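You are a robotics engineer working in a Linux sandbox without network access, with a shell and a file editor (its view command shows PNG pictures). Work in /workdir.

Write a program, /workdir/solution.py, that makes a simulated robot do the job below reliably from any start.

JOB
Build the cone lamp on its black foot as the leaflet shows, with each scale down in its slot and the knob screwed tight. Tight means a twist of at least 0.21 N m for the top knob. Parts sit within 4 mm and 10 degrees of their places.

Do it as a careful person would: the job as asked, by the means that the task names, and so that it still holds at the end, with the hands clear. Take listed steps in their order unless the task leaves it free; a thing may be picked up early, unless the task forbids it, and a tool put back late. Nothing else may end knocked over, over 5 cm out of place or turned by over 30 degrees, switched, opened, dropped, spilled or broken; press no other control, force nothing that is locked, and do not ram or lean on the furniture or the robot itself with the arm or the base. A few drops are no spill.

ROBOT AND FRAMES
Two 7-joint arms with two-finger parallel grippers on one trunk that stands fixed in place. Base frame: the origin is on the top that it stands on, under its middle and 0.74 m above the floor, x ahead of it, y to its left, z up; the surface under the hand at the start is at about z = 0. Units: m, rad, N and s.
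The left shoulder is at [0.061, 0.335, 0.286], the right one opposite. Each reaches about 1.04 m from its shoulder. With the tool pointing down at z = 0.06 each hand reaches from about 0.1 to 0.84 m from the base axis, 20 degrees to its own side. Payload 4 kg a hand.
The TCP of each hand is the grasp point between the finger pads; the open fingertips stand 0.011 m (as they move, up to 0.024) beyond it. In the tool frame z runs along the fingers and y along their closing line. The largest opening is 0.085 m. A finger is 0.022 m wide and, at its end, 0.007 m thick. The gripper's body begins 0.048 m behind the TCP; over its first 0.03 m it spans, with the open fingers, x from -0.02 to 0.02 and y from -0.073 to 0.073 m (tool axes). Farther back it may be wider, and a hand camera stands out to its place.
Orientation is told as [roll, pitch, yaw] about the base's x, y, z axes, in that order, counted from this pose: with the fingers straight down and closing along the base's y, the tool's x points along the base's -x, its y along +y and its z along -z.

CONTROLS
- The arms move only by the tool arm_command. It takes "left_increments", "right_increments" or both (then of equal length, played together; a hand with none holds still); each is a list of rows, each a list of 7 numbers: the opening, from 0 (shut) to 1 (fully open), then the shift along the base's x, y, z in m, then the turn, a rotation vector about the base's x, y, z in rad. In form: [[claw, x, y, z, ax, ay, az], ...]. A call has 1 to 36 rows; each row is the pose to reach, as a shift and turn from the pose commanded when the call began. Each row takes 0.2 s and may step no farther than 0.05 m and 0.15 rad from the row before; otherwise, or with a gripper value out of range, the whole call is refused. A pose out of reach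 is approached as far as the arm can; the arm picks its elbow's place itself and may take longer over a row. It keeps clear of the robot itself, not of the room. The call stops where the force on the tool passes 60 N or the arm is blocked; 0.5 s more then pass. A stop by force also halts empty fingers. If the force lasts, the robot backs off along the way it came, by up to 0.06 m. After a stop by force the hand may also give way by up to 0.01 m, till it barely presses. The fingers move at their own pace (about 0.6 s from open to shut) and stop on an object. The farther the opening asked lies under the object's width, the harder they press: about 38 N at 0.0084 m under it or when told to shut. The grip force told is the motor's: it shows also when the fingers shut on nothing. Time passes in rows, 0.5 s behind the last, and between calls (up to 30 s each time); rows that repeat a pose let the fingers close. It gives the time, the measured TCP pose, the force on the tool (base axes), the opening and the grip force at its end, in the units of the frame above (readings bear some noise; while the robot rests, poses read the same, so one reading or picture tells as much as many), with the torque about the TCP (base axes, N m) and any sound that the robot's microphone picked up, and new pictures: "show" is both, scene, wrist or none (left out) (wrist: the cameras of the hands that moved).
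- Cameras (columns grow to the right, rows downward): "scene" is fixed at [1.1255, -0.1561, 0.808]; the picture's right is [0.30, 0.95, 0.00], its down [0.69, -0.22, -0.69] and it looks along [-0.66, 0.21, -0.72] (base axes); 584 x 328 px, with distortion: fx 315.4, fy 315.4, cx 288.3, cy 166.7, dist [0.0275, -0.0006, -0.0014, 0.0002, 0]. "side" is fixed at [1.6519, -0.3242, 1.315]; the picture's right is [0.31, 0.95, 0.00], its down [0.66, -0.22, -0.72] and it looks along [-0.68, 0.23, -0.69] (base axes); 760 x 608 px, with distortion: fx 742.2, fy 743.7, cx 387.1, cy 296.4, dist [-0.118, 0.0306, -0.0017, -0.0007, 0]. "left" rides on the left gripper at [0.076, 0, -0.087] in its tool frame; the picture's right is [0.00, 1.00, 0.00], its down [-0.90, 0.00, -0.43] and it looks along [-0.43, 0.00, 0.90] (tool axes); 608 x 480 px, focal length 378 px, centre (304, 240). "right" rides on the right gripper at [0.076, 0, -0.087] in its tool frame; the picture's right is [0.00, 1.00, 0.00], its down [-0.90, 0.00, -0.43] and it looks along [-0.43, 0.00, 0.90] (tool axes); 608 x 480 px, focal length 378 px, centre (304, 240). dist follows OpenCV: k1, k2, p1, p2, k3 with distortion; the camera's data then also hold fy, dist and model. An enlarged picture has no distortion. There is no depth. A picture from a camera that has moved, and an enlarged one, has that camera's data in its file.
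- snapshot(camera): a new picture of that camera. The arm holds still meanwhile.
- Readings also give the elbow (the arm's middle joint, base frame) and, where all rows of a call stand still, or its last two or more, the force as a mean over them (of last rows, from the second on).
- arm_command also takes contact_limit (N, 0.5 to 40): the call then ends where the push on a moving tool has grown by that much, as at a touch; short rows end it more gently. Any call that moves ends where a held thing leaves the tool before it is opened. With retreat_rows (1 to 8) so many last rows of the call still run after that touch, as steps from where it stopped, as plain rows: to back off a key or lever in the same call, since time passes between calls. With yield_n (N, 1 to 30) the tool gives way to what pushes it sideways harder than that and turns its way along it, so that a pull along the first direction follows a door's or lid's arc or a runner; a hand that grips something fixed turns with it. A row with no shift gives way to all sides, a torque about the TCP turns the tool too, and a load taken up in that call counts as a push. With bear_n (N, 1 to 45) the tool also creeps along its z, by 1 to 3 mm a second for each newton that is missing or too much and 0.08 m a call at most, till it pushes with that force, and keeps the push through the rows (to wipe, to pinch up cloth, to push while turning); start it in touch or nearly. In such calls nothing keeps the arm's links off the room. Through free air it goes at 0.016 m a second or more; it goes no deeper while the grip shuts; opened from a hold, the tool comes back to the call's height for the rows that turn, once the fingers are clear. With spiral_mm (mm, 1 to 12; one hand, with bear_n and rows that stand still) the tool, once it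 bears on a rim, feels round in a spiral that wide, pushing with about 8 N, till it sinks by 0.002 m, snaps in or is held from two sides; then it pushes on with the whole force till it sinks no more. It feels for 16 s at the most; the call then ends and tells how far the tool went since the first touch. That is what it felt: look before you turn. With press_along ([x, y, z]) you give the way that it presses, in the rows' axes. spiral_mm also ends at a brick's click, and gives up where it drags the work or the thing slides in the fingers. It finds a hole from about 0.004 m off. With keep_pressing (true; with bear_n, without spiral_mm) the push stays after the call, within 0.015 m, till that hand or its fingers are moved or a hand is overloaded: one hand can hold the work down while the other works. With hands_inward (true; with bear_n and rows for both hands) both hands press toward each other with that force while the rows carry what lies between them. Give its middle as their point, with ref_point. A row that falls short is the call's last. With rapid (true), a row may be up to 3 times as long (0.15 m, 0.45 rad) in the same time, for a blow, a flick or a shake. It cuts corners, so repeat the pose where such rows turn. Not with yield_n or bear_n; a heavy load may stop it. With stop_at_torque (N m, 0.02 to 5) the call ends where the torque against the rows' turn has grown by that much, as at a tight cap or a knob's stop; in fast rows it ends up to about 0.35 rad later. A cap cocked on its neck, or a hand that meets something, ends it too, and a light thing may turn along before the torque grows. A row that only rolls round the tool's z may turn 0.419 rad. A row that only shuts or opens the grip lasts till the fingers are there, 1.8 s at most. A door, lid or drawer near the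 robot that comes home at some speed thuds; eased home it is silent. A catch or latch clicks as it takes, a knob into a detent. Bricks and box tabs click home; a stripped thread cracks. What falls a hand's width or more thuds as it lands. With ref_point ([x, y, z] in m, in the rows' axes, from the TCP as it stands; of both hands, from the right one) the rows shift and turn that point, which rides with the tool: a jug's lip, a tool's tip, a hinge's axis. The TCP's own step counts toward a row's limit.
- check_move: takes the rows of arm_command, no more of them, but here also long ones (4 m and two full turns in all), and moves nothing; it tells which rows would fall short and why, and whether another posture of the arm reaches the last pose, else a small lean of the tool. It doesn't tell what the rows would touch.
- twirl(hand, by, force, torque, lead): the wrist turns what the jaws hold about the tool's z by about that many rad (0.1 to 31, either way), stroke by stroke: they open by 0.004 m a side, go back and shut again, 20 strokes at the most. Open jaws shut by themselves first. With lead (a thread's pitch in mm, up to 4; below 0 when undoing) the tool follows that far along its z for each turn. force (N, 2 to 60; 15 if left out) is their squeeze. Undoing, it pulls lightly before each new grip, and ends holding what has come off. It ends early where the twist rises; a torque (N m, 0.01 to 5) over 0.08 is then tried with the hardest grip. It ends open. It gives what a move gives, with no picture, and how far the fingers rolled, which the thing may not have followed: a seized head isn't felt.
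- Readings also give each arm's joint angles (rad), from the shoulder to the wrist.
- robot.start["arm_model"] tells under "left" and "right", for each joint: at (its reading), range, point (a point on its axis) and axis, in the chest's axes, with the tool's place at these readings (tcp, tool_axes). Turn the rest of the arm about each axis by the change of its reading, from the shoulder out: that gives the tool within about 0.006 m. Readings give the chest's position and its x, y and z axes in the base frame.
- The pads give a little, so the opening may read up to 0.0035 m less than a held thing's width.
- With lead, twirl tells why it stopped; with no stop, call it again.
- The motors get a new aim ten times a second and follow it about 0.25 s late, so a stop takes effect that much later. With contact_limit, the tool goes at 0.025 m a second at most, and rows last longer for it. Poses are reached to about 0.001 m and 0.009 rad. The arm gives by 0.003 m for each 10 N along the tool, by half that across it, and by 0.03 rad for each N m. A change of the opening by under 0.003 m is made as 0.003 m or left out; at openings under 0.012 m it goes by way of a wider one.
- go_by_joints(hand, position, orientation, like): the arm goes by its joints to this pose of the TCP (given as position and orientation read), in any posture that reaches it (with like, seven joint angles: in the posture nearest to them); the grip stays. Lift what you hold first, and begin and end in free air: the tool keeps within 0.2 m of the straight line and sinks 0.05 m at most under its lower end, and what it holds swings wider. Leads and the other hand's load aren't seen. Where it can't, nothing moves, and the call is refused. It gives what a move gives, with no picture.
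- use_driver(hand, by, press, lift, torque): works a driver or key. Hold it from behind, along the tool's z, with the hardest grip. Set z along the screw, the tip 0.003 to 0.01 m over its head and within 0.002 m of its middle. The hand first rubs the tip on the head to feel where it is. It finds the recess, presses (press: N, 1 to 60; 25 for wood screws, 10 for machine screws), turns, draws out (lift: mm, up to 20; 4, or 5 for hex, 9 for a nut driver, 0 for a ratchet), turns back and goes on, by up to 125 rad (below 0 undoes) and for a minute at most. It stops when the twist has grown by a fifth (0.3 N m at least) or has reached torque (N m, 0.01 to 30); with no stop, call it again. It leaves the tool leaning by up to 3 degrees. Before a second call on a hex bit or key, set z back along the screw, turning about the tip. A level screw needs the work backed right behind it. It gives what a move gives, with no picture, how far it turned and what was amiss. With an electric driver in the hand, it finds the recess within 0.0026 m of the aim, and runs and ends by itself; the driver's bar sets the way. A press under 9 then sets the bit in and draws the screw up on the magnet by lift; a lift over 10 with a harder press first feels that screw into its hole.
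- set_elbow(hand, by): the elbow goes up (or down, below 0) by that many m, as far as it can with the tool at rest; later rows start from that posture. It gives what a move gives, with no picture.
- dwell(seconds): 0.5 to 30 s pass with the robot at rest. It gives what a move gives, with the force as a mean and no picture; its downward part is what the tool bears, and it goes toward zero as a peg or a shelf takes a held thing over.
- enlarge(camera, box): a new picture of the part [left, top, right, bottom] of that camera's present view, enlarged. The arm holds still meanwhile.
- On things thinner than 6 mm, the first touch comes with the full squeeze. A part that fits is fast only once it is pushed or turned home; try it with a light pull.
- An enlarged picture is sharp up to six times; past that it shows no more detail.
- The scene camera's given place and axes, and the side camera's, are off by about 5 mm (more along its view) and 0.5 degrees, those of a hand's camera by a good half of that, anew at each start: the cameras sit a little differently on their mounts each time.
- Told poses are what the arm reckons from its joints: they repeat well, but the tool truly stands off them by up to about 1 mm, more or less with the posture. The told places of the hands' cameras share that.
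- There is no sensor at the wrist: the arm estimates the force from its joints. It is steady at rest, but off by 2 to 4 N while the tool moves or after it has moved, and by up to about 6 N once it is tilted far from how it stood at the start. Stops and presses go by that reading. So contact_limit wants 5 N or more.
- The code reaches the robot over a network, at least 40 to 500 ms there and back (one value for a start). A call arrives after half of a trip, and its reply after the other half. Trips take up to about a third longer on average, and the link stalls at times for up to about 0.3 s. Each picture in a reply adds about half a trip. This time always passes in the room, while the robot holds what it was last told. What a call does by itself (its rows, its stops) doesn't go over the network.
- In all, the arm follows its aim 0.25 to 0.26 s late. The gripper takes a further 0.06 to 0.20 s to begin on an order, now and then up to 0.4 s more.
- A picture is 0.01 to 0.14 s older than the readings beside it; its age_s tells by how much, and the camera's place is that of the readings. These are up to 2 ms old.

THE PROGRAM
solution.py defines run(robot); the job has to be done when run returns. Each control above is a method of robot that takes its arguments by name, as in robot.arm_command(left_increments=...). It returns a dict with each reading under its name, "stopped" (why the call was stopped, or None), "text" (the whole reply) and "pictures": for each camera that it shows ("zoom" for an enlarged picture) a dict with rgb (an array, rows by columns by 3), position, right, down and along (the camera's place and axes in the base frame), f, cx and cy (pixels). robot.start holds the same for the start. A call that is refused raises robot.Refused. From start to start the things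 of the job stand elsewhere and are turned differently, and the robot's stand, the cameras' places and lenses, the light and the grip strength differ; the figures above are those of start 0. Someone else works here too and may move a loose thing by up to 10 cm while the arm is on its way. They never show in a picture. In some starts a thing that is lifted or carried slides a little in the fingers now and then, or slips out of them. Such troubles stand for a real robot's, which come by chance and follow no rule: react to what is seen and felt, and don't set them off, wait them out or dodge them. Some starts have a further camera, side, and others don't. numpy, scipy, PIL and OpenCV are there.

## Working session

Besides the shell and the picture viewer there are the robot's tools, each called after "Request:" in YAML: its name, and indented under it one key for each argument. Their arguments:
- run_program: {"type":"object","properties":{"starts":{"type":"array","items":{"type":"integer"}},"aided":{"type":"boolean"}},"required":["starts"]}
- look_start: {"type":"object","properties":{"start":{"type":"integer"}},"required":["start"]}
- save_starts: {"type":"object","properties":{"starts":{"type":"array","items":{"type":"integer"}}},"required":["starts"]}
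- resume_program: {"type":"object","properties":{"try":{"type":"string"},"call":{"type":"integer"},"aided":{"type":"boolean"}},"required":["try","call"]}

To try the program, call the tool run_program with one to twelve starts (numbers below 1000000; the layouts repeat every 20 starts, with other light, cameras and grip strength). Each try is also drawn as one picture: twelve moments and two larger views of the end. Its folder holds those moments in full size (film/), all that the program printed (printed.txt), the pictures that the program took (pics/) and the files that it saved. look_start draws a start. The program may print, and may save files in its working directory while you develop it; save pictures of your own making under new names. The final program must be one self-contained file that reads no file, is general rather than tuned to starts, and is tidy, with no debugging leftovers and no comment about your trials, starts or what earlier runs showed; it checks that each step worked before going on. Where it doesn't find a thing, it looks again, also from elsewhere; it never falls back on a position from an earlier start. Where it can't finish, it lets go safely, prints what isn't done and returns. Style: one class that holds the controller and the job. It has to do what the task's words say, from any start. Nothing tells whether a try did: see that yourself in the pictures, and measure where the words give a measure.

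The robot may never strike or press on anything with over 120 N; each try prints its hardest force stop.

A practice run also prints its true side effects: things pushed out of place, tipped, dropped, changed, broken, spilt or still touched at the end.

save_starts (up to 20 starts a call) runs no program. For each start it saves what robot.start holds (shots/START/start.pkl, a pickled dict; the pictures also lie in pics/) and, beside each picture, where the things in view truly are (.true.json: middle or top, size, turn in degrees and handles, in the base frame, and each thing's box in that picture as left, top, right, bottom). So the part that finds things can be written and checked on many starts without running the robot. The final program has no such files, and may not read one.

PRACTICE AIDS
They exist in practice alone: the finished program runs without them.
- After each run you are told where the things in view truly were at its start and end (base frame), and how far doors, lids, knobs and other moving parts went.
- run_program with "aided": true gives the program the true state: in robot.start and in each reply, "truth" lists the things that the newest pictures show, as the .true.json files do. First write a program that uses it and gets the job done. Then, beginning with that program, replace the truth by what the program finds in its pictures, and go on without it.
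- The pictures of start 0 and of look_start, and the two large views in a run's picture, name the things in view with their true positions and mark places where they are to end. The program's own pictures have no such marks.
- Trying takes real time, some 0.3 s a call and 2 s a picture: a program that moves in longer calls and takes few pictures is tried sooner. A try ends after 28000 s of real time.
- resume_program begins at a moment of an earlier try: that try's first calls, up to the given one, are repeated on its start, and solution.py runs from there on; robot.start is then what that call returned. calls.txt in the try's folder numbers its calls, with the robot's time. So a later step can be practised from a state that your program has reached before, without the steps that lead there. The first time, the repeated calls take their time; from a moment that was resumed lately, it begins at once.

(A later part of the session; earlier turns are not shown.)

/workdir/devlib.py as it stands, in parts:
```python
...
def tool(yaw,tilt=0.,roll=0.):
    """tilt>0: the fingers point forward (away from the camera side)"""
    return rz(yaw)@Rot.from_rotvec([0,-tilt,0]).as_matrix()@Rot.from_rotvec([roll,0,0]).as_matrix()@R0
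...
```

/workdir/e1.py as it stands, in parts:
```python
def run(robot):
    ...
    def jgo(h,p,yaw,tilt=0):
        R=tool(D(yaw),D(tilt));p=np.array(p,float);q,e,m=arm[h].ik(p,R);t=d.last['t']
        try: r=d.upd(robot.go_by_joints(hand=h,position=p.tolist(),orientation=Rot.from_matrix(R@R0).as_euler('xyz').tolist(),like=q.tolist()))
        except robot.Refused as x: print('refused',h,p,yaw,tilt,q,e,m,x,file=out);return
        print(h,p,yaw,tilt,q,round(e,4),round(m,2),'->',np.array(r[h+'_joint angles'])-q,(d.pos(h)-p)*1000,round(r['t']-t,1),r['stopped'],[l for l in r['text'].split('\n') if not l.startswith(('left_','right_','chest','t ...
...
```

Request:
run_program:
  starts: [1,3,6,10,12,13,16,17]
  aided: true

```text
start 1: the program ran to its end; ended at 95 s after 35 calls; force stops 0; side effects: none; picture: runs/010_start1/film.png
truly, at the start (base frame, m): light sleeve middle [0.688, 0.098, 0.016], turned -45.0 degrees; large lamp ring middle [0.651, -0.064, 0.029], turned 135.0 degrees; large veneer scale middle [0.743, -0.135, 0.069], turned 135.0 degrees; large veneer scale middle [0.673, -0.206, 0.069], turned 135.0 degrees; large veneer scale middle [0.602, -0.277, 0.069], turned 135.0 degrees; large veneer scale middle [0.791, -0.183, 0.069], turned -45.0 degrees; large veneer scale middle [0.72, -0.253, 0.069], turned -45.0 degrees; large veneer scale middle [0.65, -0.324, 0.069], turned -45.0 degrees; medium lamp ring middle [0.53, -0.202, 0.027], turned -100.0 degrees; medium veneer scale middle [0.28, 0.328, 0.078], turned 135.0 degrees; medium veneer scale middle [0.209, 0.258, 0.078], turned 135.0 degrees; medium veneer scale middle [0.138, 0.187, 0.078], turned 135.0 degrees; medium veneer scale middle [0.335, 0.273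, 0.078], turned -45.0 degrees; medium veneer scale middle [0.265, 0.202, 0.078], turned -45.0 degrees; medium veneer scale middle [0.194, 0.131, 0.078], turned -45.0 degrees; small lamp ring middle [0.588, 0.096, 0.014], turned 151.0 degrees
truly, at the end (base frame, m): light sleeve middle [0.688, 0.098, 0.016], turned -45.0 degrees; large lamp ring middle [0.651, -0.064, 0.029], turned 135.0 degrees; large veneer scale middle [0.743, -0.135, 0.069], turned 135.0 degrees; large veneer scale middle [0.673, -0.206, 0.069], turned 135.0 degrees; large veneer scale middle [0.602, -0.277, 0.069], turned 135.0 degrees; large veneer scale middle [0.791, -0.183, 0.069], turned -45.0 degrees; large veneer scale middle [0.72, -0.253, 0.069], turned -45.0 degrees; large veneer scale middle [0.65, -0.324, 0.069], turned -45.0 degrees; medium lamp ring middle [0.53, -0.202, 0.027], turned -100.0 degrees; medium veneer scale middle [0.28, 0.328, 0.078], turned 135.0 degrees; medium veneer scale middle [0.209, 0.258, 0.078], turned 135.0 degrees; medium veneer scale middle [0.138, 0.187, 0.078], turned 135.0 degrees; medium veneer scale middle [0.335, 0.273, 0.078], turned -45.0 degrees; medium veneer scale middle [0.265, 0.202, 0.078], turned -45.0 degrees; medium veneer scale middle [0.194, 0.131, 0.078], turned -45.0 degrees; small lamp ring middle [0.588, 0.096, 0.014], turned 151.0 degrees

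start 3: the program ran to its end; ended at 107 s after 35 calls; force stops 0; side effects: none; picture: runs/010_start3/film.png
truly, at the start (base frame, m): light sleeve middle [0.536, 0.074, 0.052], turned -169.0 degrees; large lamp ring middle [0.651, -0.064, 0.029], turned 135.0 degrees; large veneer scale middle [0.743, -0.135, 0.069], turned 135.0 degrees; large veneer scale middle [0.673, -0.206, 0.069], turned 135.0 degrees; large veneer scale middle [0.602, -0.277, 0.069], turned 135.0 degrees; large veneer scale middle [0.791, -0.183, 0.069], turned -45.0 degrees; large veneer scale middle [0.72, -0.253, 0.069], turned -45.0 degrees; large veneer scale middle [0.65, -0.324, 0.069], turned -45.0 degrees; medium lamp ring middle [0.509, -0.182, 0.027], turned 145.0 degrees; medium veneer scale middle [0.28, 0.328, 0.078], turned 135.0 degrees; medium veneer scale middle [0.209, 0.258, 0.078], turned 135.0 degrees; medium veneer scale middle [0.138, 0.187, 0.078], turned 135.0 degrees; medium veneer scale middle [0.335, 0.273, 0.078], turned -45.0 degrees; medium veneer scale middle [0.265, 0.202, 0.078], turned -45.0 degrees; medium veneer scale middle [0.194, 0.131, 0.078], turned -45.0 degrees; small lamp ring middle [0.621, 0.106, 0.011], turned -155.0 degrees
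truly, at the end (base frame, m): light sleeve middle [0.536, 0.074, 0.052], turned -169.0 degrees; large lamp ring middle [0.651, -0.064, 0.029], turned 135.0 degrees; large veneer scale middle [0.743, -0.135, 0.069], turned 135.0 degrees; large veneer scale middle [0.673, -0.206, 0.069], turned 135.0 degrees; large veneer scale middle [0.602, -0.277, 0.069], turned 135.0 degrees; large veneer scale middle [0.791, -0.183, 0.069], turned -45.0 degrees; large veneer scale middle [0.72, -0.253, 0.069], turned -45.0 degrees; large veneer scale middle [0.65, -0.324, 0.069], turned -45.0 degrees; medium lamp ring middle [0.509, -0.182, 0.027], turned 145.0 degrees; medium veneer scale middle [0.28, 0.328, 0.078], turned 135.0 degrees; medium veneer scale middle [0.209, 0.258, 0.078], turned 135.0 degrees; medium veneer scale middle [0.138, 0.187, 0.078], turned 135.0 degrees; medium veneer scale middle [0.335, 0.273, 0.078], turned -45.0 degrees; medium veneer scale middle [0.265, 0.202, 0.078], turned -45.0 degrees; medium veneer scale middle [0.194, 0.131, 0.078], turned -45.0 degrees; small lamp ring middle [0.621, 0.106, 0.011], turned -155.0 degrees

start 6: the program ran to its end; ended at 110 s after 35 calls; force stops 0; side effects: none; picture: runs/010_start6/film.png
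truly, at the start (base frame, m): light sleeve middle [0.725, 0.06, 0.016], turned 138.0 degrees; large lamp ring middle [0.651, -0.064, 0.029], turned 135.0 degrees; large veneer scale middle [0.743, -0.135, 0.069], turned 135.0 degrees; large veneer scale middle [0.673, -0.206, 0.069], turned 135.0 degrees; large veneer scale middle [0.602, -0.277, 0.069], turned 135.0 degrees; large veneer scale middle [0.791, -0.183, 0.069], turned -45.0 degrees; large veneer scale middle [0.72, -0.253, 0.069], turned -45.0 degrees; large veneer scale middle [0.65, -0.324, 0.069], turned -45.0 degrees; medium lamp ring middle [0.493, -0.172, 0.027], turned 93.0 degrees; medium veneer scale middle [0.28, 0.328, 0.078], turned 135.0 degrees; medium veneer scale middle [0.209, 0.258, 0.078], turned 135.0 degrees; medium veneer scale middle [0.138, 0.187, 0.078], turned 135.0 degrees; medium veneer scale middle [0.335, 0.273, 0.078], turned -45.0 degrees; medium veneer scale middle [0.265, 0.202, 0.078], turned -45.0 degrees; medium veneer scale middle [0.194, 0.131, 0.078], turned -45.0 degrees; small lamp ring middle [0.561, 0.024, 0.014], turned 68.0 degrees
truly, at the end (base frame, m): light sleeve middle [0.725, 0.06, 0.016], turned 138.0 degrees; large lamp ring middle [0.651, -0.064, 0.029], turned 135.0 degrees; large veneer scale middle [0.743, -0.135, 0.069], turned 135.0 degrees; large veneer scale middle [0.673, -0.206, 0.069], turned 135.0 degrees; large veneer scale middle [0.602, -0.277, 0.069], turned 135.0 degrees; large veneer scale middle [0.791, -0.183, 0.069], turned -45.0 degrees; large veneer scale middle [0.72, -0.253, 0.069], turned -45.0 degrees; large veneer scale middle [0.65, -0.324, 0.069], turned -45.0 degrees; medium lamp ring middle [0.493, -0.172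, 0.027], turned 93.0 degrees; medium veneer scale middle [0.28, 0.328, 0.078], turned 135.0 degrees; medium veneer scale middle [0.209, 0.258, 0.078], turned 135.0 degrees; medium veneer scale middle [0.138, 0.187, 0.078], turned 135.0 degrees; medium veneer scale middle [0.335, 0.273, 0.078], turned -45.0 degrees; medium veneer scale middle [0.265, 0.202, 0.078], turned -45.0 degrees; medium veneer scale middle [0.194, 0.131, 0.078], turned -45.0 degrees; small lamp ring middle [0.561, 0.024, 0.014], turned 68.0 degrees

start 10: the program ran to its end; ended at 110 s after 35 calls; force stops 0; side effects: none; picture: runs/010_start10/film.png
truly, at the start (base frame, m): light sleeve middle [0.543, 0.033, 0.052], turned 27.0 degrees; large lamp ring middle [0.651, -0.064, 0.029], turned 135.0 degrees; large veneer scale middle [0.743, -0.135, 0.069], turned 135.0 degrees; large veneer scale middle [0.673, -0.206, 0.069], turned 135.0 degrees; large veneer scale middle [0.602, -0.277, 0.069], turned 135.0 degrees; large veneer scale middle [0.791, -0.183, 0.069], turned -45.0 degrees; large veneer scale middle [0.72, -0.253, 0.069], turned -45.0 degrees; large veneer scale middle [0.65, -0.324, 0.069], turned -45.0 degrees; medium lamp ring middle [0.511, -0.172, 0.027], turned 36.0 degrees; medium veneer scale middle [0.28, 0.328, 0.078], turned 135.0 degrees; medium veneer scale middle [0.209, 0.258, 0.078], turned 135.0 degrees; medium veneer scale middle [0.138, 0.187, 0.078], turned 135.0 degrees; medium veneer scale middle [0.335, 0.273, 0.078], turned -45.0 degrees; medium veneer scale middle [0.265, 0.202, 0.078], turned -45.0 degrees; medium veneer scale middle [0.194, 0.131, 0.078], turned -45.0 degrees; small lamp ring middle [0.602, 0.124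, 0.011], turned 139.0 degrees
truly, at the end (base frame, m): light sleeve middle [0.543, 0.033, 0.052], turned 27.0 degrees; large lamp ring middle [0.651, -0.064, 0.029], turned 135.0 degrees; large veneer scale middle [0.743, -0.135, 0.069], turned 135.0 degrees; large veneer scale middle [0.673, -0.206, 0.069], turned 135.0 degrees; large veneer scale middle [0.602, -0.277, 0.069], turned 135.0 degrees; large veneer scale middle [0.791, -0.183, 0.069], turned -45.0 degrees; large veneer scale middle [0.72, -0.253, 0.069], turned -45.0 degrees; large veneer scale middle [0.65, -0.324, 0.069], turned -45.0 degrees; medium lamp ring middle [0.511, -0.172, 0.027], turned 36.0 degrees; medium veneer scale middle [0.28, 0.328, 0.078], turned 135.0 degrees; medium veneer scale middle [0.209, 0.258, 0.078], turned 135.0 degrees; medium veneer scale middle [0.138, 0.187, 0.078], turned 135.0 degrees; medium veneer scale middle [0.335, 0.273, 0.078], turned -45.0 degrees; medium veneer scale middle [0.265, 0.202, 0.078], turned -45.0 degrees; medium veneer scale middle [0.194, 0.131, 0.078], turned -45.0 degrees; small lamp ring middle [0.602, 0.124, 0.011], turned 139.0 degrees

start 12: the program ran to its end; ended at 102 s after 35 calls; force stops 0; side effects: none; picture: runs/010_start12/film.png
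truly, at the start (base frame, m): light sleeve middle [0.599, 0.026, 0.052], turned -148.0 degrees; large lamp ring middle [0.65, -0.081, 0.029], turned 117.0 degrees; large veneer scale middle [0.708, -0.17, 0.069], turned 135.0 degrees; large veneer scale middle [0.637, -0.241, 0.069], turned 135.0 degrees; large veneer scale middle [0.567, -0.312, 0.069], turned 135.0 degrees; large veneer scale middle [0.756, -0.218, 0.069], turned -45.0 degrees; large veneer scale middle [0.685, -0.289, 0.069], turned -45.0 degrees; large veneer scale middle [0.614, -0.36, 0.069], turned -45.0 degrees; medium lamp ring middle [0.547, -0.176, 0.027], turned -60.0 degrees; medium veneer scale middle [0.244, 0.293, 0.078], turned 135.0 degrees; medium veneer scale middle [0.174, 0.222, 0.078], turned 135.0 degrees; medium veneer scale middle [0.103, 0.151, 0.078], turned 135.0 degrees; medium veneer scale middle [0.3, 0.238, 0.078], turned -45.0 degrees; medium veneer scale middle [0.229, 0.167, 0.078], turned -45.0 degrees; medium veneer scale middle [0.158, 0.096, 0.078], turned -45.0 degrees; small lamp ring middle [0.513, 0.046, 0.014], turned 135.0 degrees
truly, at the end (base frame, m): light sleeve middle [0.599, 0.026, 0.052], turned -148.0 degrees; large lamp ring middle [0.65, -0.081, 0.029], turned 117.0 degrees; large veneer scale middle [0.708, -0.17, 0.069], turned 135.0 degrees; large veneer scale middle [0.637, -0.241, 0.069], turned 135.0 degrees; large veneer scale middle [0.567, -0.312, 0.069], turned 135.0 degrees; large veneer scale middle [0.756, -0.218, 0.069], turned -45.0 degrees; large veneer scale middle [0.685, -0.289, 0.069], turned -45.0 degrees; large veneer scale middle [0.614, -0.36, 0.069], turned -45.0 degrees; medium lamp ring middle [0.547, -0.176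, 0.027], turned -60.0 degrees; medium veneer scale middle [0.244, 0.293, 0.078], turned 135.0 degrees; medium veneer scale middle [0.174, 0.222, 0.078], turned 135.0 degrees; medium veneer scale middle [0.103, 0.151, 0.078], turned 135.0 degrees; medium veneer scale middle [0.3, 0.238, 0.078], turned -45.0 degrees; medium veneer scale middle [0.229, 0.167, 0.078], turned -45.0 degrees; medium veneer scale middle [0.158, 0.096, 0.078], turned -45.0 degrees; small lamp ring middle [0.513, 0.046, 0.014], turned 135.0 degrees

start 13: the program ran to its end; ended at 103 s after 35 calls; force stops 0; side effects: none; picture: runs/010_start13/film.png
truly, at the start (base frame, m): light sleeve middle [0.635, 0.069, 0.052], turned -137.0 degrees; large lamp ring middle [0.651, -0.064, 0.029], turned 135.0 degrees; large veneer scale middle [0.743, -0.135, 0.069], turned 135.0 degrees; large veneer scale middle [0.673, -0.206, 0.069], turned 135.0 degrees; large veneer scale middle [0.602, -0.277, 0.069], turned 135.0 degrees; large veneer scale middle [0.791, -0.183, 0.069], turned -45.0 degrees; large veneer scale middle [0.72, -0.253, 0.069], turned -45.0 degrees; large veneer scale middle [0.65, -0.324, 0.069], turned -45.0 degrees; medium lamp ring middle [0.541, -0.173, 0.027], turned 135.0 degrees; medium veneer scale middle [0.28, 0.328, 0.078], turned 135.0 degrees; medium veneer scale middle [0.209, 0.258, 0.078], turned 135.0 degrees; medium veneer scale middle [0.138, 0.187, 0.078], turned 135.0 degrees; medium veneer scale middle [0.335, 0.273, 0.078], turned -45.0 degrees; medium veneer scale middle [0.265, 0.202, 0.078], turned -45.0 degrees; medium veneer scale middle [0.194, 0.131, 0.078], turned -45.0 degrees; small lamp ring middle [0.409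, 0.124, 0.014], turned 113.0 degrees
truly, at the end (base frame, m): light sleeve middle [0.635, 0.069, 0.052], turned -137.0 degrees; large lamp ring middle [0.651, -0.064, 0.029], turned 135.0 degrees; large veneer scale middle [0.743, -0.135, 0.069], turned 135.0 degrees; large veneer scale middle [0.673, -0.206, 0.069], turned 135.0 degrees; large veneer scale middle [0.602, -0.277, 0.069], turned 135.0 degrees; large veneer scale middle [0.791, -0.183, 0.069], turned -45.0 degrees; large veneer scale middle [0.72, -0.253, 0.069], turned -45.0 degrees; large veneer scale middle [0.65, -0.324, 0.069], turned -45.0 degrees; medium lamp ring middle [0.541, -0.173, 0.027], turned 135.0 degrees; medium veneer scale middle [0.28, 0.328, 0.078], turned 135.0 degrees; medium veneer scale middle [0.209, 0.258, 0.078], turned 135.0 degrees; medium veneer scale middle [0.138, 0.187, 0.078], turned 135.0 degrees; medium veneer scale middle [0.335, 0.273, 0.078], turned -45.0 degrees; medium veneer scale middle [0.265, 0.202, 0.078], turned -45.0 degrees; medium veneer scale middle [0.194, 0.131, 0.078], turned -45.0 degrees; small lamp ring middle [0.409, 0.124, 0.014], turned 113.0 degrees

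start 16: the program ran to its end; ended at 103 s after 35 calls; force stops 0; side effects: none; picture: runs/010_start16/film.png
truly, at the start (base frame, m): light sleeve middle [0.559, -0.015, 0.052], turned 114.0 degrees; large lamp ring middle [0.716, 0.002, 0.028], turned -39.0 degrees; large veneer scale middle [0.743, -0.135, 0.069], turned 135.0 degrees; large veneer scale middle [0.673, -0.206, 0.069], turned 135.0 degrees; large veneer scale middle [0.602, -0.277, 0.069], turned 135.0 degrees; large veneer scale middle [0.791, -0.183, 0.069], turned -45.0 degrees; large veneer scale middle [0.72, -0.253, 0.069], turned -45.0 degrees; large veneer scale middle [0.65, -0.324, 0.069], turned -45.0 degrees; medium lamp ring middle [0.553, -0.187, 0.027], turned 170.0 degrees; medium veneer scale middle [0.28, 0.328, 0.078], turned 135.0 degrees; medium veneer scale middle [0.209, 0.258, 0.078], turned 135.0 degrees; medium veneer scale middle [0.138, 0.187, 0.078], turned 135.0 degrees; medium veneer scale middle [0.335, 0.273, 0.078], turned -45.0 degrees; medium veneer scale middle [0.265, 0.202, 0.078], turned -45.0 degrees; medium veneer scale middle [0.194, 0.131, 0.078], turned -45.0 degrees; small lamp ring middle [0.516, 0.177, 0.014], turned -68.0 degrees
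truly, at the end (base frame, m): light sleeve middle [0.559, -0.015, 0.052], turned 114.0 degrees; large lamp ring middle [0.716, 0.002, 0.028], turned -39.0 degrees; large veneer scale middle [0.743, -0.135, 0.069], turned 135.0 degrees; large veneer scale middle [0.673, -0.206, 0.069], turned 135.0 degrees; large veneer scale middle [0.602, -0.277, 0.069], turned 135.0 degrees; large veneer scale middle [0.791, -0.183, 0.069], turned -45.0 degrees; large veneer scale middle [0.72, -0.253, 0.069], turned -45.0 degrees; large veneer scale middle [0.65, -0.324, 0.069], turned -45.0 degrees; medium lamp ring middle [0.553, -0.187, 0.027], turned 170.0 degrees; medium veneer scale middle [0.28, 0.328, 0.078], turned 135.0 degrees; medium veneer scale middle [0.209, 0.258, 0.078], turned 135.0 degrees; medium veneer scale middle [0.138, 0.187, 0.078], turned 135.0 degrees; medium veneer scale middle [0.335, 0.273, 0.078], turned -45.0 degrees; medium veneer scale middle [0.265, 0.202, 0.078], turned -45.0 degrees; medium veneer scale middle [0.194, 0.131, 0.078], turned -45.0 degrees; small lamp ring middle [0.516, 0.177, 0.014], turned -68.0 degrees

start 17: the program ran to its end; ended at 97 s after 35 calls; force stops 0; side effects: none; picture: runs/010_start17/film.png
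truly, at the start (base frame, m): light sleeve middle [0.54, 0.013, 0.052], turned 175.0 degrees; large lamp ring middle [0.651, -0.064, 0.029], turned 135.0 degrees; large veneer scale middle [0.743, -0.135, 0.069], turned 135.0 degrees; large veneer scale middle [0.673, -0.206, 0.069], turned 135.0 degrees; large veneer scale middle [0.602, -0.277, 0.069], turned 135.0 degrees; large veneer scale middle [0.791, -0.183, 0.069], turned -45.0 degrees; large veneer scale middle [0.72, -0.253, 0.069], turned -45.0 degrees; large veneer scale middle [0.65, -0.324, 0.069], turned -45.0 degrees; medium lamp ring middle [0.572, -0.165, 0.027], turned -56.0 degrees; medium veneer scale middle [0.28, 0.328, 0.078], turned 135.0 degrees; medium veneer scale middle [0.209, 0.258, 0.078], turned 135.0 degrees; medium veneer scale middle [0.138, 0.187, 0.078], turned 135.0 degrees; medium veneer scale middle [0.335, 0.273, 0.078], turned -45.0 degrees; medium veneer scale middle [0.265, 0.202, 0.078], turned -45.0 degrees; medium veneer scale middle [0.194, 0.131, 0.078], turned -45.0 degrees; small lamp ring middle [0.329, 0.053, 0.014], turned 64.0 degrees
truly, at the end (base frame, m): light sleeve middle [0.54, 0.013, 0.052], turned 175.0 degrees; large lamp ring middle [0.651, -0.064, 0.029], turned 135.0 degrees; large veneer scale middle [0.743, -0.135, 0.069], turned 135.0 degrees; large veneer scale middle [0.673, -0.206, 0.069], turned 135.0 degrees; large veneer scale middle [0.602, -0.277, 0.069], turned 135.0 degrees; large veneer scale middle [0.791, -0.183, 0.069], turned -45.0 degrees; large veneer scale middle [0.72, -0.253, 0.069], turned -45.0 degrees; large veneer scale middle [0.65, -0.324, 0.069], turned -45.0 degrees; medium lamp ring middle [0.572, -0.165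, 0.027], turned -56.0 degrees; medium veneer scale middle [0.28, 0.328, 0.078], turned 135.0 degrees; medium veneer scale middle [0.209, 0.258, 0.078], turned 135.0 degrees; medium veneer scale middle [0.138, 0.187, 0.078], turned 135.0 degrees; medium veneer scale middle [0.335, 0.273, 0.078], turned -45.0 degrees; medium veneer scale middle [0.265, 0.202, 0.078], turned -45.0 degrees; medium veneer scale middle [0.194, 0.131, 0.078], turned -45.0 degrees; small lamp ring middle [0.329, 0.053, 0.014], turned 64.0 degrees
```

```bash
cd /workdir; ls runs
```

```text
002_start1
003_start0
004_start0
005_start0
006_start0
007_start0
008_start0
009_start0
010_start1
010_start10
010_start12
010_start13
010_start16
010_start17
010_start3
010_start6
```

```bash
cd /workdir; cat > pv.py <<'E'
import sys,pickle,numpy as np,os
from PIL import Image,ImageDraw
cols=int(sys.argv[1]);items=sys.argv[2:];sc=float(os.environ.get('SC',1));W,H=int(608*sc),int(480*sc)
out=Image.new('RGB',(W*cols,H*((len(items)+cols-1)//cols)))
for i,it in enumerate(items):
    s,n=it.split(':');d=f'runs/010_start{s}' if s!='0' else 'runs/009_start0'
    im=Image.fromarray(pickle.load(open(d+'/pics.pkl','rb'))[n]['rgb']);im.thumbnail((W,H),Image.LANCZOS);ImageDraw.Draw(im).text((3,3),it,fill=(0,255,0));out.paste(im,(W*(i%cols),H*(i//cols)))
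out.save('v/a.png')
E
python3 pv.py 3 13:o2 3:o0 17:o3left 10:o2 6:o2 16:o1
```

```text
(no output)
```

View /workdir/v/a.png

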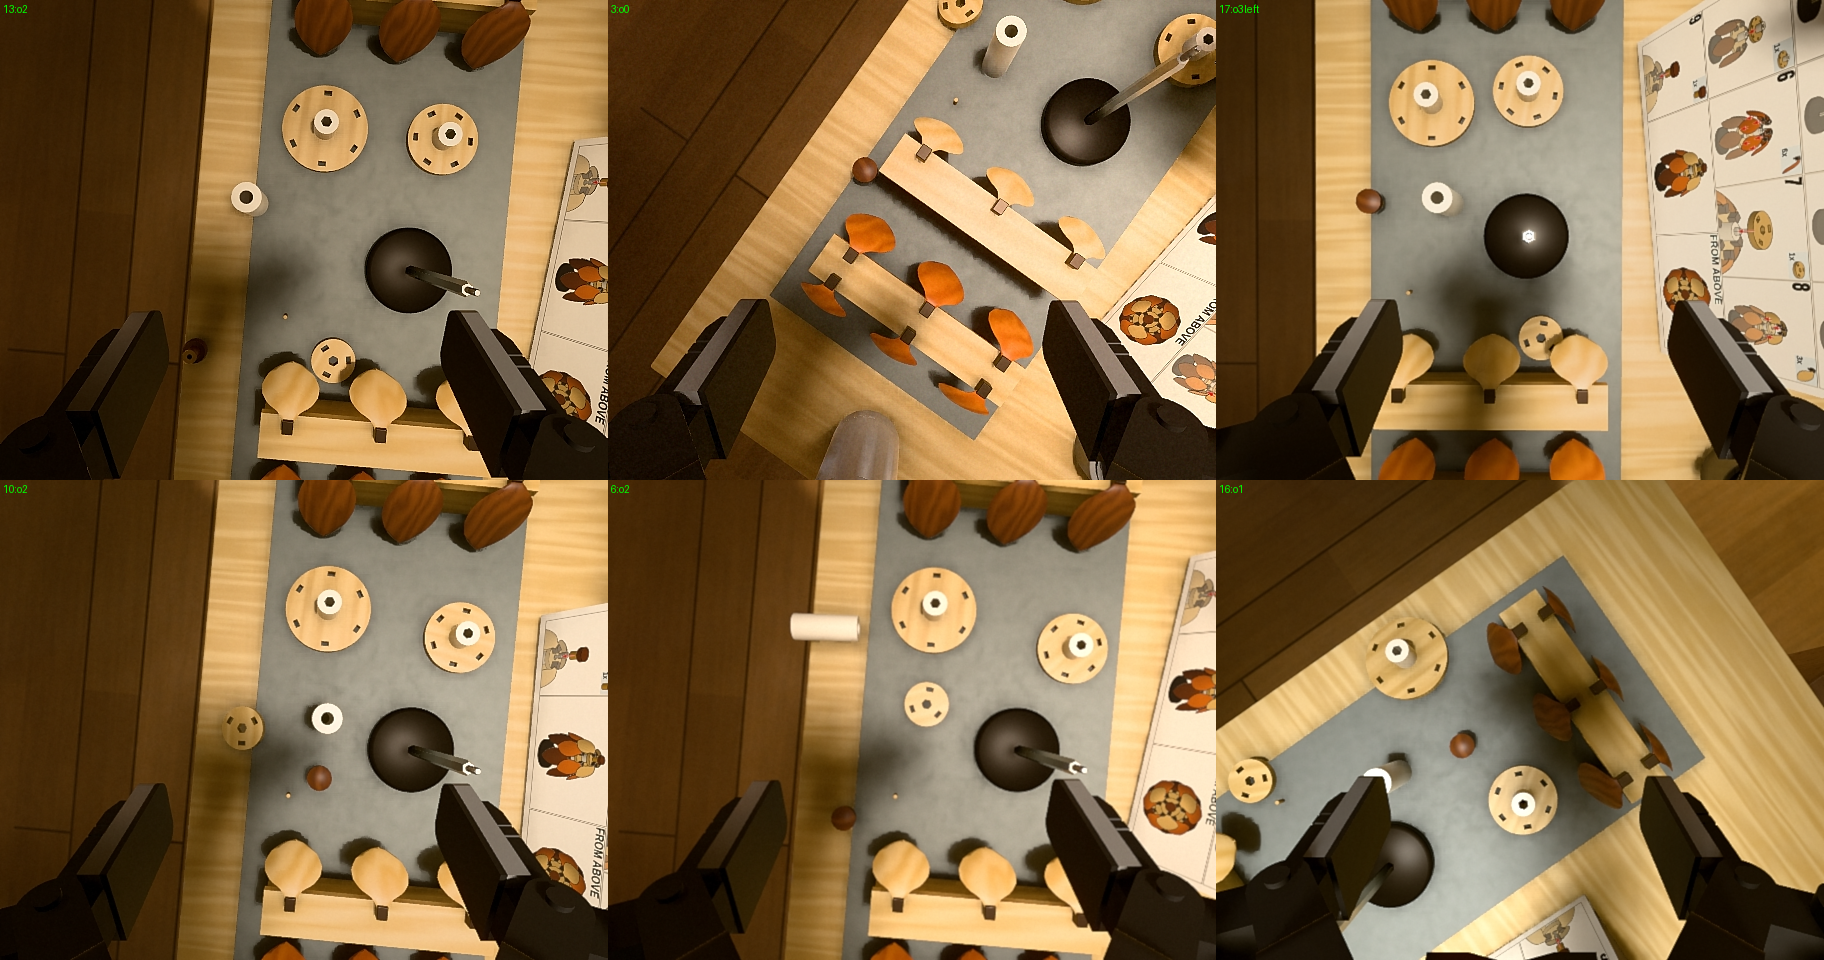

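```bash
cd /workdir; SC=0.7 python3 pv.py 4 0:cleft0 0:cleft1 0:cleft2 0:cleft3 0:cleft4 0:cleft5 10:cright0 10:cright3
```

```text
(no output)
```

View /workdir/v/a.png

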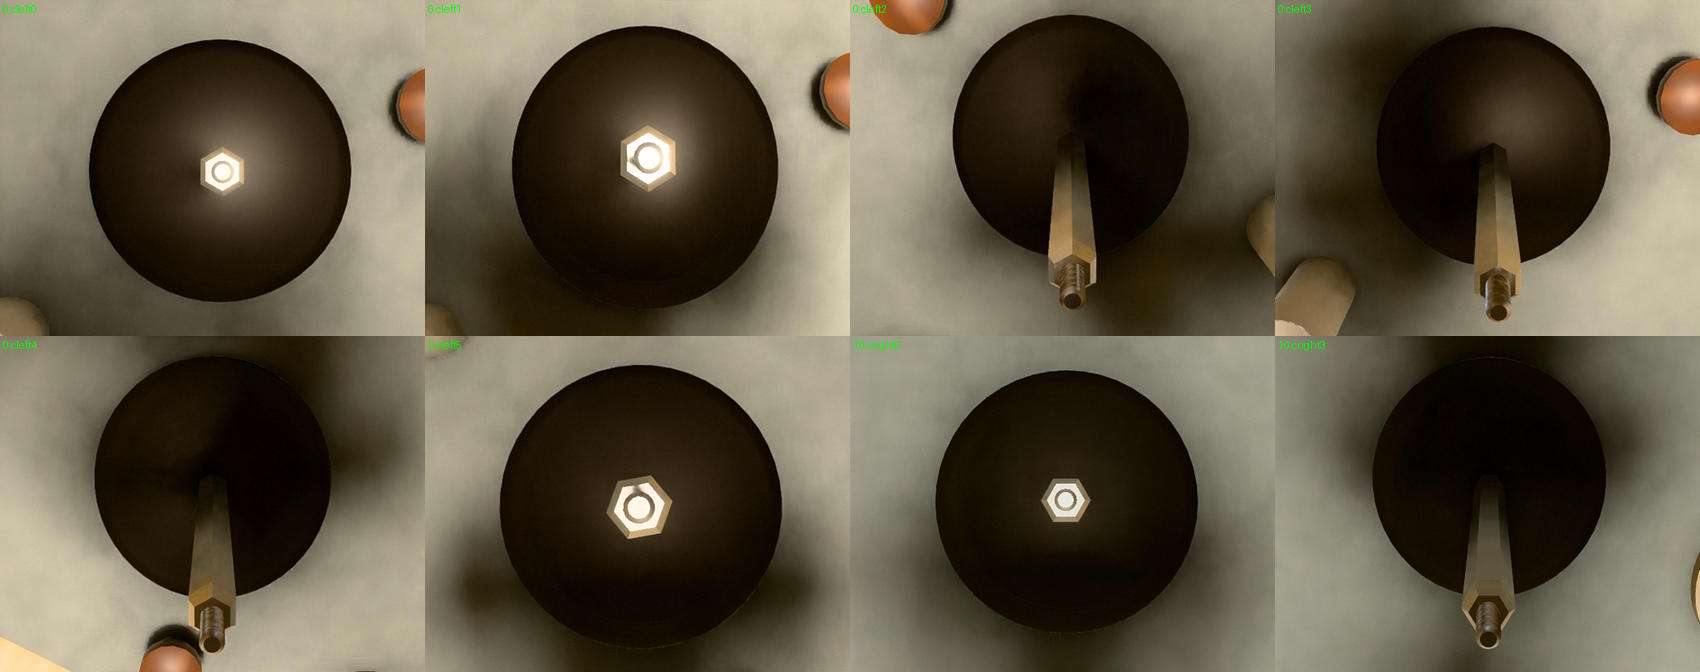

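```bash
cd /workdir; cat > core.py <<'E'
import numpy as np, cv2
from scipy.spatial.transform import Rotation
from scipy.optimize import least_squares
def turn(v): return cv2.Rodrigues(np.asarray(v,float))[0]
def rotvec(R): return Rotation.from_matrix(R).as_rotvec()
def pose(p=(0,0,0),R=None):
    T=np.eye(4);T[:3,3]=p
    if R is not None:T[:3,:3]=R
    return T
def nudge(x): return pose(x[:3],turn(x[3:]))
def apply(T,P): return np.asarray(P)@T[:3,:3].T+T[:3,3]
inv=np.linalg.inv
def told(p):
    return pose(p['position'],Rotation.from_matrix(np.array([p['right'],p['down'],p['along']]).T).as_matrix())
def view(p,mount=np.eye(4)):
    return dict(rgb=p['rgb'],T=told(p)@mount,told=told(p),f=p['f'],c=np.array([p['cx'],p['cy']])-0.5,log=cv2.GaussianBlur(np.log(p['rgb'].astype(np.float32)+15),(0,0),1.0))
def project(v,P):
    Q=(np.asarray(P)-v['T'][:3,3])@v['T'][:3,:3]
    return Q[...,:2]/Q[...,2:]*v['f']+v['c']
def circle(r,z,n=48):
    a=np.arange(n)*2*np.pi/n
    return np.c_[r*np.cos(a),r*np.sin(a),np.full(n,z),-np.sin(a),np.cos(a),np.zeros(n)]
def path(C,n=4,closed=True):
    C=np.asarray(C,float);A,B=(C,np.roll(C,-1,0)) if closed else (C[:-1],C[1:])
    t=((np.arange(n)+1)/(n+1))[None,:,None];D=(B-A)[:,None]
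    return np.concatenate([A[:,None]+D*t,D/np.linalg.norm(D,axis=2,keepdims=True)+0*t],2).reshape(-1,6)
def hexagon(af,z,a0=0,n=4):
    a=a0+np.pi/6+np.arange(6)*np.pi/3;r=af/np.sqrt(3)
    return path(np.c_[r*np.cos(a),r*np.sin(a),np.full(6,z)],n)
def edges(v,T,E,reach,sign=None):
    uv=project(v,apply(T,E[:,:3]));t=project(v,apply(T,E[:,:3]+1e-4*E[:,3:6]))-uv
    n=np.c_[-t[:,1],t[:,0]]/np.linalg.norm(t,axis=1,keepdims=True)
    k=int(np.ceil(reach))+2;s=np.arange(-k,k+1)
    tt=np.c_[n[:,1],-n[:,0]];prof=0
    for o in(-1.5,0,1.5):
        g=(uv[:,None]+o*tt[:,None]+s[None,:,None]*n[:,None]).astype(np.float32)
        prof=prof+cv2.remap(v['log'],g[...,0],g[...,1],cv2.INTER_LINEAR,borderMode=cv2.BORDER_REPLICATE)/3
    prof=np.exp(prof)
    d=(prof[:,2:]-prof[:,:-2])/np.sqrt(prof[:,2:]+prof[:,:-2])
    m=np.linalg.norm(d,axis=2)
    if sign is not None: m=np.where(d[...,:2].sum(2)*np.asarray(sign)[...,None]>=0,m,0)
    peak=(m[:,1:-1]>=m[:,2:])&(m[:,1:-1]>=m[:,:-2])
    j=(np.minimum(m[:,1:-1],1e9)*peak*np.exp(-0.5*(s[2:-2]/(reach+1))**2)).argmax(1)+1;i=np.arange(len(E))
    a,b,c=m[i,j-1],m[i,j],m[i,j+1]
    off=s[j+1]+np.clip(0.5*(a-c)/np.minimum(a-2*b+c,-1e-6),-.5,.5)
    h,w=v['rgb'].shape[:2]
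    ok=(uv>2).all(1)&(uv<[w-3,h-3]).all(1)&peak[i,j-1]
    return uv+off[:,None]*n,n,b*ok,off
def draw(v,T,E,col=(0,255,0),im=None):
    if im is None: im=v['rgb'].copy()
    for u in project(v,apply(T,E[:,:3])):
        if np.abs(u).max()<5000: cv2.circle(im,(int(u[0]*16),int(u[1]*16)),14,col,-1,cv2.LINE_AA,4)
    return im
E
cat > cal1.py <<'E'
from core import *
import pickle,glob
np.set_printoptions(precision=2,suppress=True,linewidth=200)
def load(s): return pickle.load(open(f'runs/010_start{s}/pics.pkl' if s else 'runs/009_start0/pics.pkl','rb'))
def feats(p):
    v=view(p);g=v['log'][...,:2].mean(2)
    # hex tip: brightest blob near the middle
    b=cv2.GaussianBlur(g,(0,0),12)-cv2.GaussianBlur(g,(0,0),50);y,x=np.unravel_index(b[120:380,200:420].argmax(),(260,220));c=np.array([x+200.,y+120])
    ray=lambda uv:v['T'][:3,:3]@np.r_[(uv-v['c'])/v['f'],1]
    on=lambda uv,z:v['T'][:3,3]+ray(uv)*(z-v['T'][2,3])/ray(uv)[2]
    out={}
    for name,z,r0,reach in(('foot',0.025,0.053,(40,20,8,3)),('hex',0.19,0.012,(10,6,4,3))):
        x=np.r_[on(c,z)[:2],r0,np.pi/4]
        mk=(lambda x:circle(x[2],0,96)) if name=='foot' else (lambda x:hexagon(x[2],0,x[3],8))
        for R in reach:
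            q,n,w,off=edges(v,pose([x[0],x[1],z]),mk(x),R,np.array(1 if name=='foot' else -1))
            w=np.minimum(w,1.)
            f=lambda x:np.r_[w*((project(v,apply(pose([x[0],x[1],z]),mk(x)[:,:3]))-q)*n).sum(1),1e-3*(x[3]-np.pi/4)]
            r=least_squares(f,x,loss='cauchy',f_scale=R/6,x_scale=[1e-3,1e-3,1e-3,.1]);x=r.x
        d=v['T'][2,3]-z
        out[name]=(project(v,[x[0],x[1],z]),x[2]/d,x[3],np.median(np.abs(r.fun)),mk(x),pose([x[0],x[1],z]))
    return v,out
if __name__=='__main__':
    D={}
    for s in(0,1,3,6,10,12,13,16,17):
        P=load(s)
        for h in('left','right'):
            for i in(0,1,5):
                v,o=feats(P[f'c{h}{i}']);D[s,h,i]=(v['T'],v['f'],v['c'],o)
                if s in(0,10):print(s,h,i,v['T'][:3,3]*1000,o['foot'][5][:2,3]*1000,o['hex'][5][:2,3]*1000,round(o['foot'][1]*1000*(v['T'][2,3]-.025),2),round(o['hex'][1]*1000*(v['T'][2,3]-.19),2),round(np.degrees(o['hex'][2]),2),round(o['foot'][3],2),round(o['hex'][3],2))
    pickle.dump(D,open('cal1.pkl','wb'))
E
python3 cal1.py
```

```text
0 left 0 [440.7 -26.8 521.3] [438.05 -28.53] [439.48 -29.36] 55.38 12.22 44.93 0.13 0.06
0 left 1 [440.  -26.9 381.4] [439.02 -29.08] [438.34 -28.49] 55.23 11.27 45.46 0.14 0.21
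0 left 5 [439.5 -27.7 381.1] [439.02 -27.51] [437.97 -28.35] 55.16 11.24 45.15 0.22 0.22
0 right 0 [440.8 -28.3 520.2] [432.58 -25.62] [433.61 -26.28] 56.27 11.01 44.89 0.17 0.09
0 right 1 [440.6 -27.7 380.4] [432.57 -25.93] [432.81 -27.1 ] 56.46 11.25 45.24 0.19 0.17
0 right 5 [440.2 -28.6 380.1] [438.6  -24.28] [438.98 -24.71] 56.46 11.27 44.78 0.17 0.02
10 left 0 [441.  -27.2 520.8] [438.16 -28.42] [438.27 -27.77] 55.98 9.54 44.47 0.14 0.09
10 left 1 [440.8 -27.3 381.1] [438.18 -27.51] [436.73 -26.41] 55.94 11.04 45.23 0.16 0.07
10 left 5 [439.3 -26.7 381.1] [437.69 -29.  ] [435.84 -29.44] 55.96 11.07 45.09 0.21 0.06
10 right 0 [440.2 -28.6 520.3] [442.85 -29.48] [442.08 -28.75] 55.24 12.15 45.13 0.15 0.04
10 right 1 [441.2 -28.6 380.1] [442.48 -29.47] [440.65 -29.3 ] 55.14 10.81 45.05 0.2 0.06
10 right 5 [440.1 -29.  380.2] [441.38 -32.47] [440.61 -30.98] 55.16 10.82 45.19 0.15 0.03
```

```bash
cd /workdir; cat >> core.py <<'E'
def slide(v,T,E,radius,sign=None):
    if 'gx' not in v:
        b=cv2.GaussianBlur(v['log'],(0,0),1.0);v['gx']=cv2.Sobel(b,cv2.CV_32F,1,0)/8;v['gy']=cv2.Sobel(b,cv2.CV_32F,0,1)/8
    uv=project(v,apply(T,E[:,:3]));t=project(v,apply(T,E[:,:3]+1e-4*E[:,3:6]))-uv
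    n=np.c_[-t[:,1],t[:,0]]/np.linalg.norm(t,axis=1,keepdims=True)
    r=int(radius);gx=np.pad(v['gx'][...,:2].mean(2),2*r);gy=np.pad(v['gy'][...,:2].mean(2),2*r);S=0;h,w=v['rgb'].shape[:2]
    for (x,y),(a,b),sg in zip(np.round(uv).astype(int),n,np.broadcast_to(0 if sign is None else sign,len(E))):
        if -r<=x<w+r and -r<=y<h+r:
            g=a*gx[y+r:y+3*r+1,x+r:x+3*r+1]+b*gy[y+r:y+3*r+1,x+r:x+3*r+1];g=g*sg if sg else np.abs(g)
            S=S+g/(np.abs(g)+0.08)
    y,x=np.unravel_index(S.argmax(),S.shape)
    return np.array([x-r,y-r]),S.max()/len(E)
E
cat > cal1.py <<'E'
from core import *
import pickle,glob
np.set_printoptions(precision=2,suppress=True,linewidth=200)
def load(s): return pickle.load(open(f'runs/010_start{s}/pics.pkl' if s else 'runs/009_start0/pics.pkl','rb'))
def feats(p):
    v=view(p)
    ray=lambda uv:v['T'][:3,:3]@np.r_[(uv-v['c'])/v['f'],1]
    on=lambda uv,z:v['T'][:3,3]+ray(uv)*(z-v['T'][2,3])/ray(uv)[2]
    out={}
    for name,z,r0,sg in(('foot',0.025,0.0557,1),('hex',0.187,0.0114,-1),('top',0.191,0.0087,-1),('stud',0.21,0.0042,-1)):
        x=np.r_[v['T'][:2,3],r0,np.pi/4] if name in('foot','hex') else np.r_[x[:2],r0,x[3]]
        mk=(lambda x:circle(x[2],0,96)) if name=='foot' else (lambda x:circle(x[2]/2,0,32)) if name=='stud' else (lambda x:hexagon(x[2],0,x[3],8))
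        sg=np.array(-1 if name=='foot' else 1)
        if name in('foot','hex'):
            sh,sc=slide(v,pose([x[0],x[1],z]),mk(x),90,sg);x[:2]=on(project(v,[x[0],x[1],z])+sh,z)[:2]
        for R in (6,3,2) if name=='foot' else (3,2,2):
            q,n,w,off=edges(v,pose([x[0],x[1],z]),mk(x),R,sg)
            w=np.minimum(w,1.)
            f=lambda x:np.r_[w*((project(v,apply(pose([x[0],x[1],z]),mk(x)[:,:3]))-q)*n).sum(1),1e-3*(x[3]-np.pi/4)]
            r=least_squares(f,x,loss='cauchy',f_scale=R/6,x_scale=[1e-3,1e-3,1e-3,.1]);x=r.x
        out[name]=(np.r_[x[:2],z],x[2],x[3],np.median(np.abs(r.fun)),(w>0.5).mean())
    return v,out
if __name__=='__main__':
    D={}
    for s in(0,1,3,6,10,12,13,16,17):
        P=load(s)
        for h in('left','right'):
            for i in(0,1,5):
                v,o=feats(P[f'c{h}{i}']);D[s,h,i]=(v['T'],o)
                if s in(0,10,6):print(s,h,i,*[f"{k} {o[k][1]*1000:.2f} {o[k][3]:.2f} {o[k][4]:.2f}|" for k in o],round(np.degrees(o['hex'][2]),2))
    pickle.dump(D,open('cal1.pkl','wb'))
    keys=sorted({k[:2] for k in D});names=['foot','hex','top','stud']
    def res(x):
        r=[];G=x[:8].reshape(4,2)
        for j,k in enumerate(keys):
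            y=x[8+9*j:17+9*j];M=nudge(y[:6]);r+=[y[:3]/0.003,y[3:6]/0.005]
            for i in(0,1,5):
                T,o=D[k+(i,)];C=inv(T@M)
                for (sz,z),nm in zip(G,names):
                    P=apply(inv(T),o[nm][0]);Q=apply(C,[y[6],y[7],z])
                    r+=[(P[:2]*Q[2]/P[2]-Q[:2])/0.0003,[(o[nm][1]*((T@M)[2,3]-z)/(T[2,3]-o[nm][0][2])-sz)/(0.00004)]]
                d=(M[:3,:3]@T[:3,:3].T@[np.cos(o['hex'][2]),np.sin(o['hex'][2]),0]);d=T[:3,:3]@d;r+=[[(np.arctan2(d[1],d[0])-y[8])/0.003]]
        return np.concatenate(r)
    x0=np.r_[.055,.025,.0114,.187,.0087,.191,.0042,.21,np.concatenate([np.r_[np.zeros(6),D[k+(0,)][1]['foot'][0][:2],np.pi/4] for k in keys])]
    r=least_squares(res,x0,loss='soft_l1',x_scale=1e-3,max_nfev=30);print(r.x[:8].reshape(4,2)*1000,np.median(np.abs(r.fun)))
    for j,k in enumerate(keys):print(k,r.x[8+9*j:17+9*j]*1000)
E
python3 cal1.py
```

```text
0 left 0 foot 55.99 0.01 0.02| hex 11.24 0.06 0.17| top 8.41 0.06 0.04| stud 3.44 0.04 0.00| 45.83
0 left 1 foot 56.37 0.01 0.03| hex 11.32 0.06 0.12| top 8.76 0.04 0.12| stud 4.03 0.05 0.00| 43.29
0 left 5 foot 55.95 0.03 0.00| hex 11.18 0.03 0.17| top 8.72 0.02 0.06| stud 3.82 0.01 0.00| 44.82
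0 right 0 foot 55.41 0.01 0.04| hex 11.27 0.04 0.19| top 8.43 0.07 0.00| stud 4.00 0.10 0.00| 44.86
0 right 1 foot 55.83 0.00 0.04| hex 11.05 0.09 0.17| top 8.77 0.08 0.00| stud 4.03 0.14 0.06| 44.37
0 right 5 foot 55.64 0.02 0.07| hex 11.68 0.09 0.19| top 8.48 0.09 0.17| stud 4.23 0.04 0.00| 46.02
6 left 0 foot 55.45 0.03 0.00| hex 11.65 0.05 0.19| top 9.19 0.02 0.17| stud 4.85 0.04 0.00| 45.88
6 left 1 foot 55.90 0.01 0.03| hex 11.49 0.02 0.17| top 8.80 0.05 0.00| stud 4.38 0.03 0.00| 45.1
6 left 5 foot 55.73 0.04 0.00| hex 11.23 0.04 0.17| top 8.61 0.02 0.00| stud 3.85 0.03 0.00| 45.48
6 right 0 foot 55.81 0.02 0.01| hex 11.20 0.05 0.19| top 8.05 0.02 0.00| stud 4.18 0.01 0.00| 44.92
6 right 1 foot 55.99 0.00 0.00| hex 11.28 0.05 0.17| top 8.98 0.08 0.10| stud 4.14 0.05 0.03| 45.1
6 right 5 foot 55.61 0.07 0.02| hex 11.37 0.01 0.17| top 8.88 0.03 0.00| stud 3.78 0.04 0.00| 45.07
10 left 0 foot 55.39 0.05 0.01| hex 11.32 0.03 0.17| top 8.88 0.04 0.02| stud 4.05 0.06 0.00| 45.1
10 left 1 foot 55.74 0.04 0.02| hex 10.94 0.04 0.17| top 8.23 0.04 0.00| stud 4.33 0.02 0.00| 45.09
10 left 5 foot 56.08 0.01 0.00| hex 10.96 0.05 0.17| top 8.83 0.02 0.00| stud 4.00 0.03 0.00| 45.11
10 right 0 foot 55.82 0.02 0.01| hex 11.22 0.03 0.17| top 7.85 0.03 0.00| stud 4.07 0.04 0.00| 44.98
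10 right 1 foot 54.38 0.00 0.00| hex 11.41 0.09 0.15| top 8.82 0.09 0.17| stud 4.06 0.08 0.00| 45.52
10 right 5 foot 55.40 0.08 0.00| hex 11.41 0.02 0.17| top 8.02 0.04 0.00| stud 4.19 0.00 0.00| 45.02
[[ 44.81  85.96]
 [ 10.78 187.61]
 [  7.76 203.05]
 [  3.55 225.07]] 3.216983886188478
(0, 'left') [ 14.25  -4.61  11.1   -7.41  -9.06  -2.28 439.57 -34.49 785.31]
(0, 'right') [  4.6   -9.58  13.42 -11.91  -7.79  -0.24 451.98 -26.55 784.73]
(1, 'left') [ -0.39  -4.    11.77 -13.51   5.59  -1.33 448.15 -16.84 782.82]
(1, 'right') [ 11.12  -6.52  16.71 -12.06  -6.25   1.07 444.14 -30.   787.06]
(3, 'left') [  4.55  -2.77   8.71   7.87  10.78  -2.3  446.94 -29.3  784.51]
(3, 'right') [  9.75  -3.41  10.21  -6.47  13.94   1.98 440.95 -31.97 785.51]
(6, 'left') [  0.86   0.88   9.91 -12.74   7.27   1.07 444.72 -22.16 787.03]
(6, 'right') [  4.63 -12.71  14.49  -9.16  -4.52  -0.21 447.35 -29.12 786.47]
(10, 'left') [  2.4   -0.92  10.05 -12.92   2.33  -0.62 444.91 -22.53 786.61]
(10, 'right') [  1.1   -3.64  11.72  -9.42  12.32   1.81 448.94 -27.95 784.81]
(12, 'left') [ -0.63  -1.18   9.74 -11.42   7.48   0.75 410.68 -56.82 786.82]
(12, 'right') [  8.58  -9.5   10.01 -15.8   -5.45  -2.52 411.14 -65.7  784.26]
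(13, 'left') [  0.78  -2.28  11.03 -10.51   5.9    1.16 446.16 -21.17 785.87]
(13, 'right') [  3.6  -10.36  11.23  -6.81  12.24   1.08 442.7  -28.91 783.07]
(16, 'left') [ 17.47   0.34  10.78  -8.84  -8.34  -2.21 439.99 -32.33 786.47]
(16, 'right') [  8.81 -13.74  10.74 -14.48  -3.98   0.4  447.5  -28.93 786.6 ]
(17, 'left') [  6.21 -11.91  13.05 -10.19   8.53  -1.47 446.93 -37.37 784.55]
(17, 'right') [  0.36  -7.5   15.86  -9.87 -10.6   -1.88 452.06 -24.47 787.  ]
```

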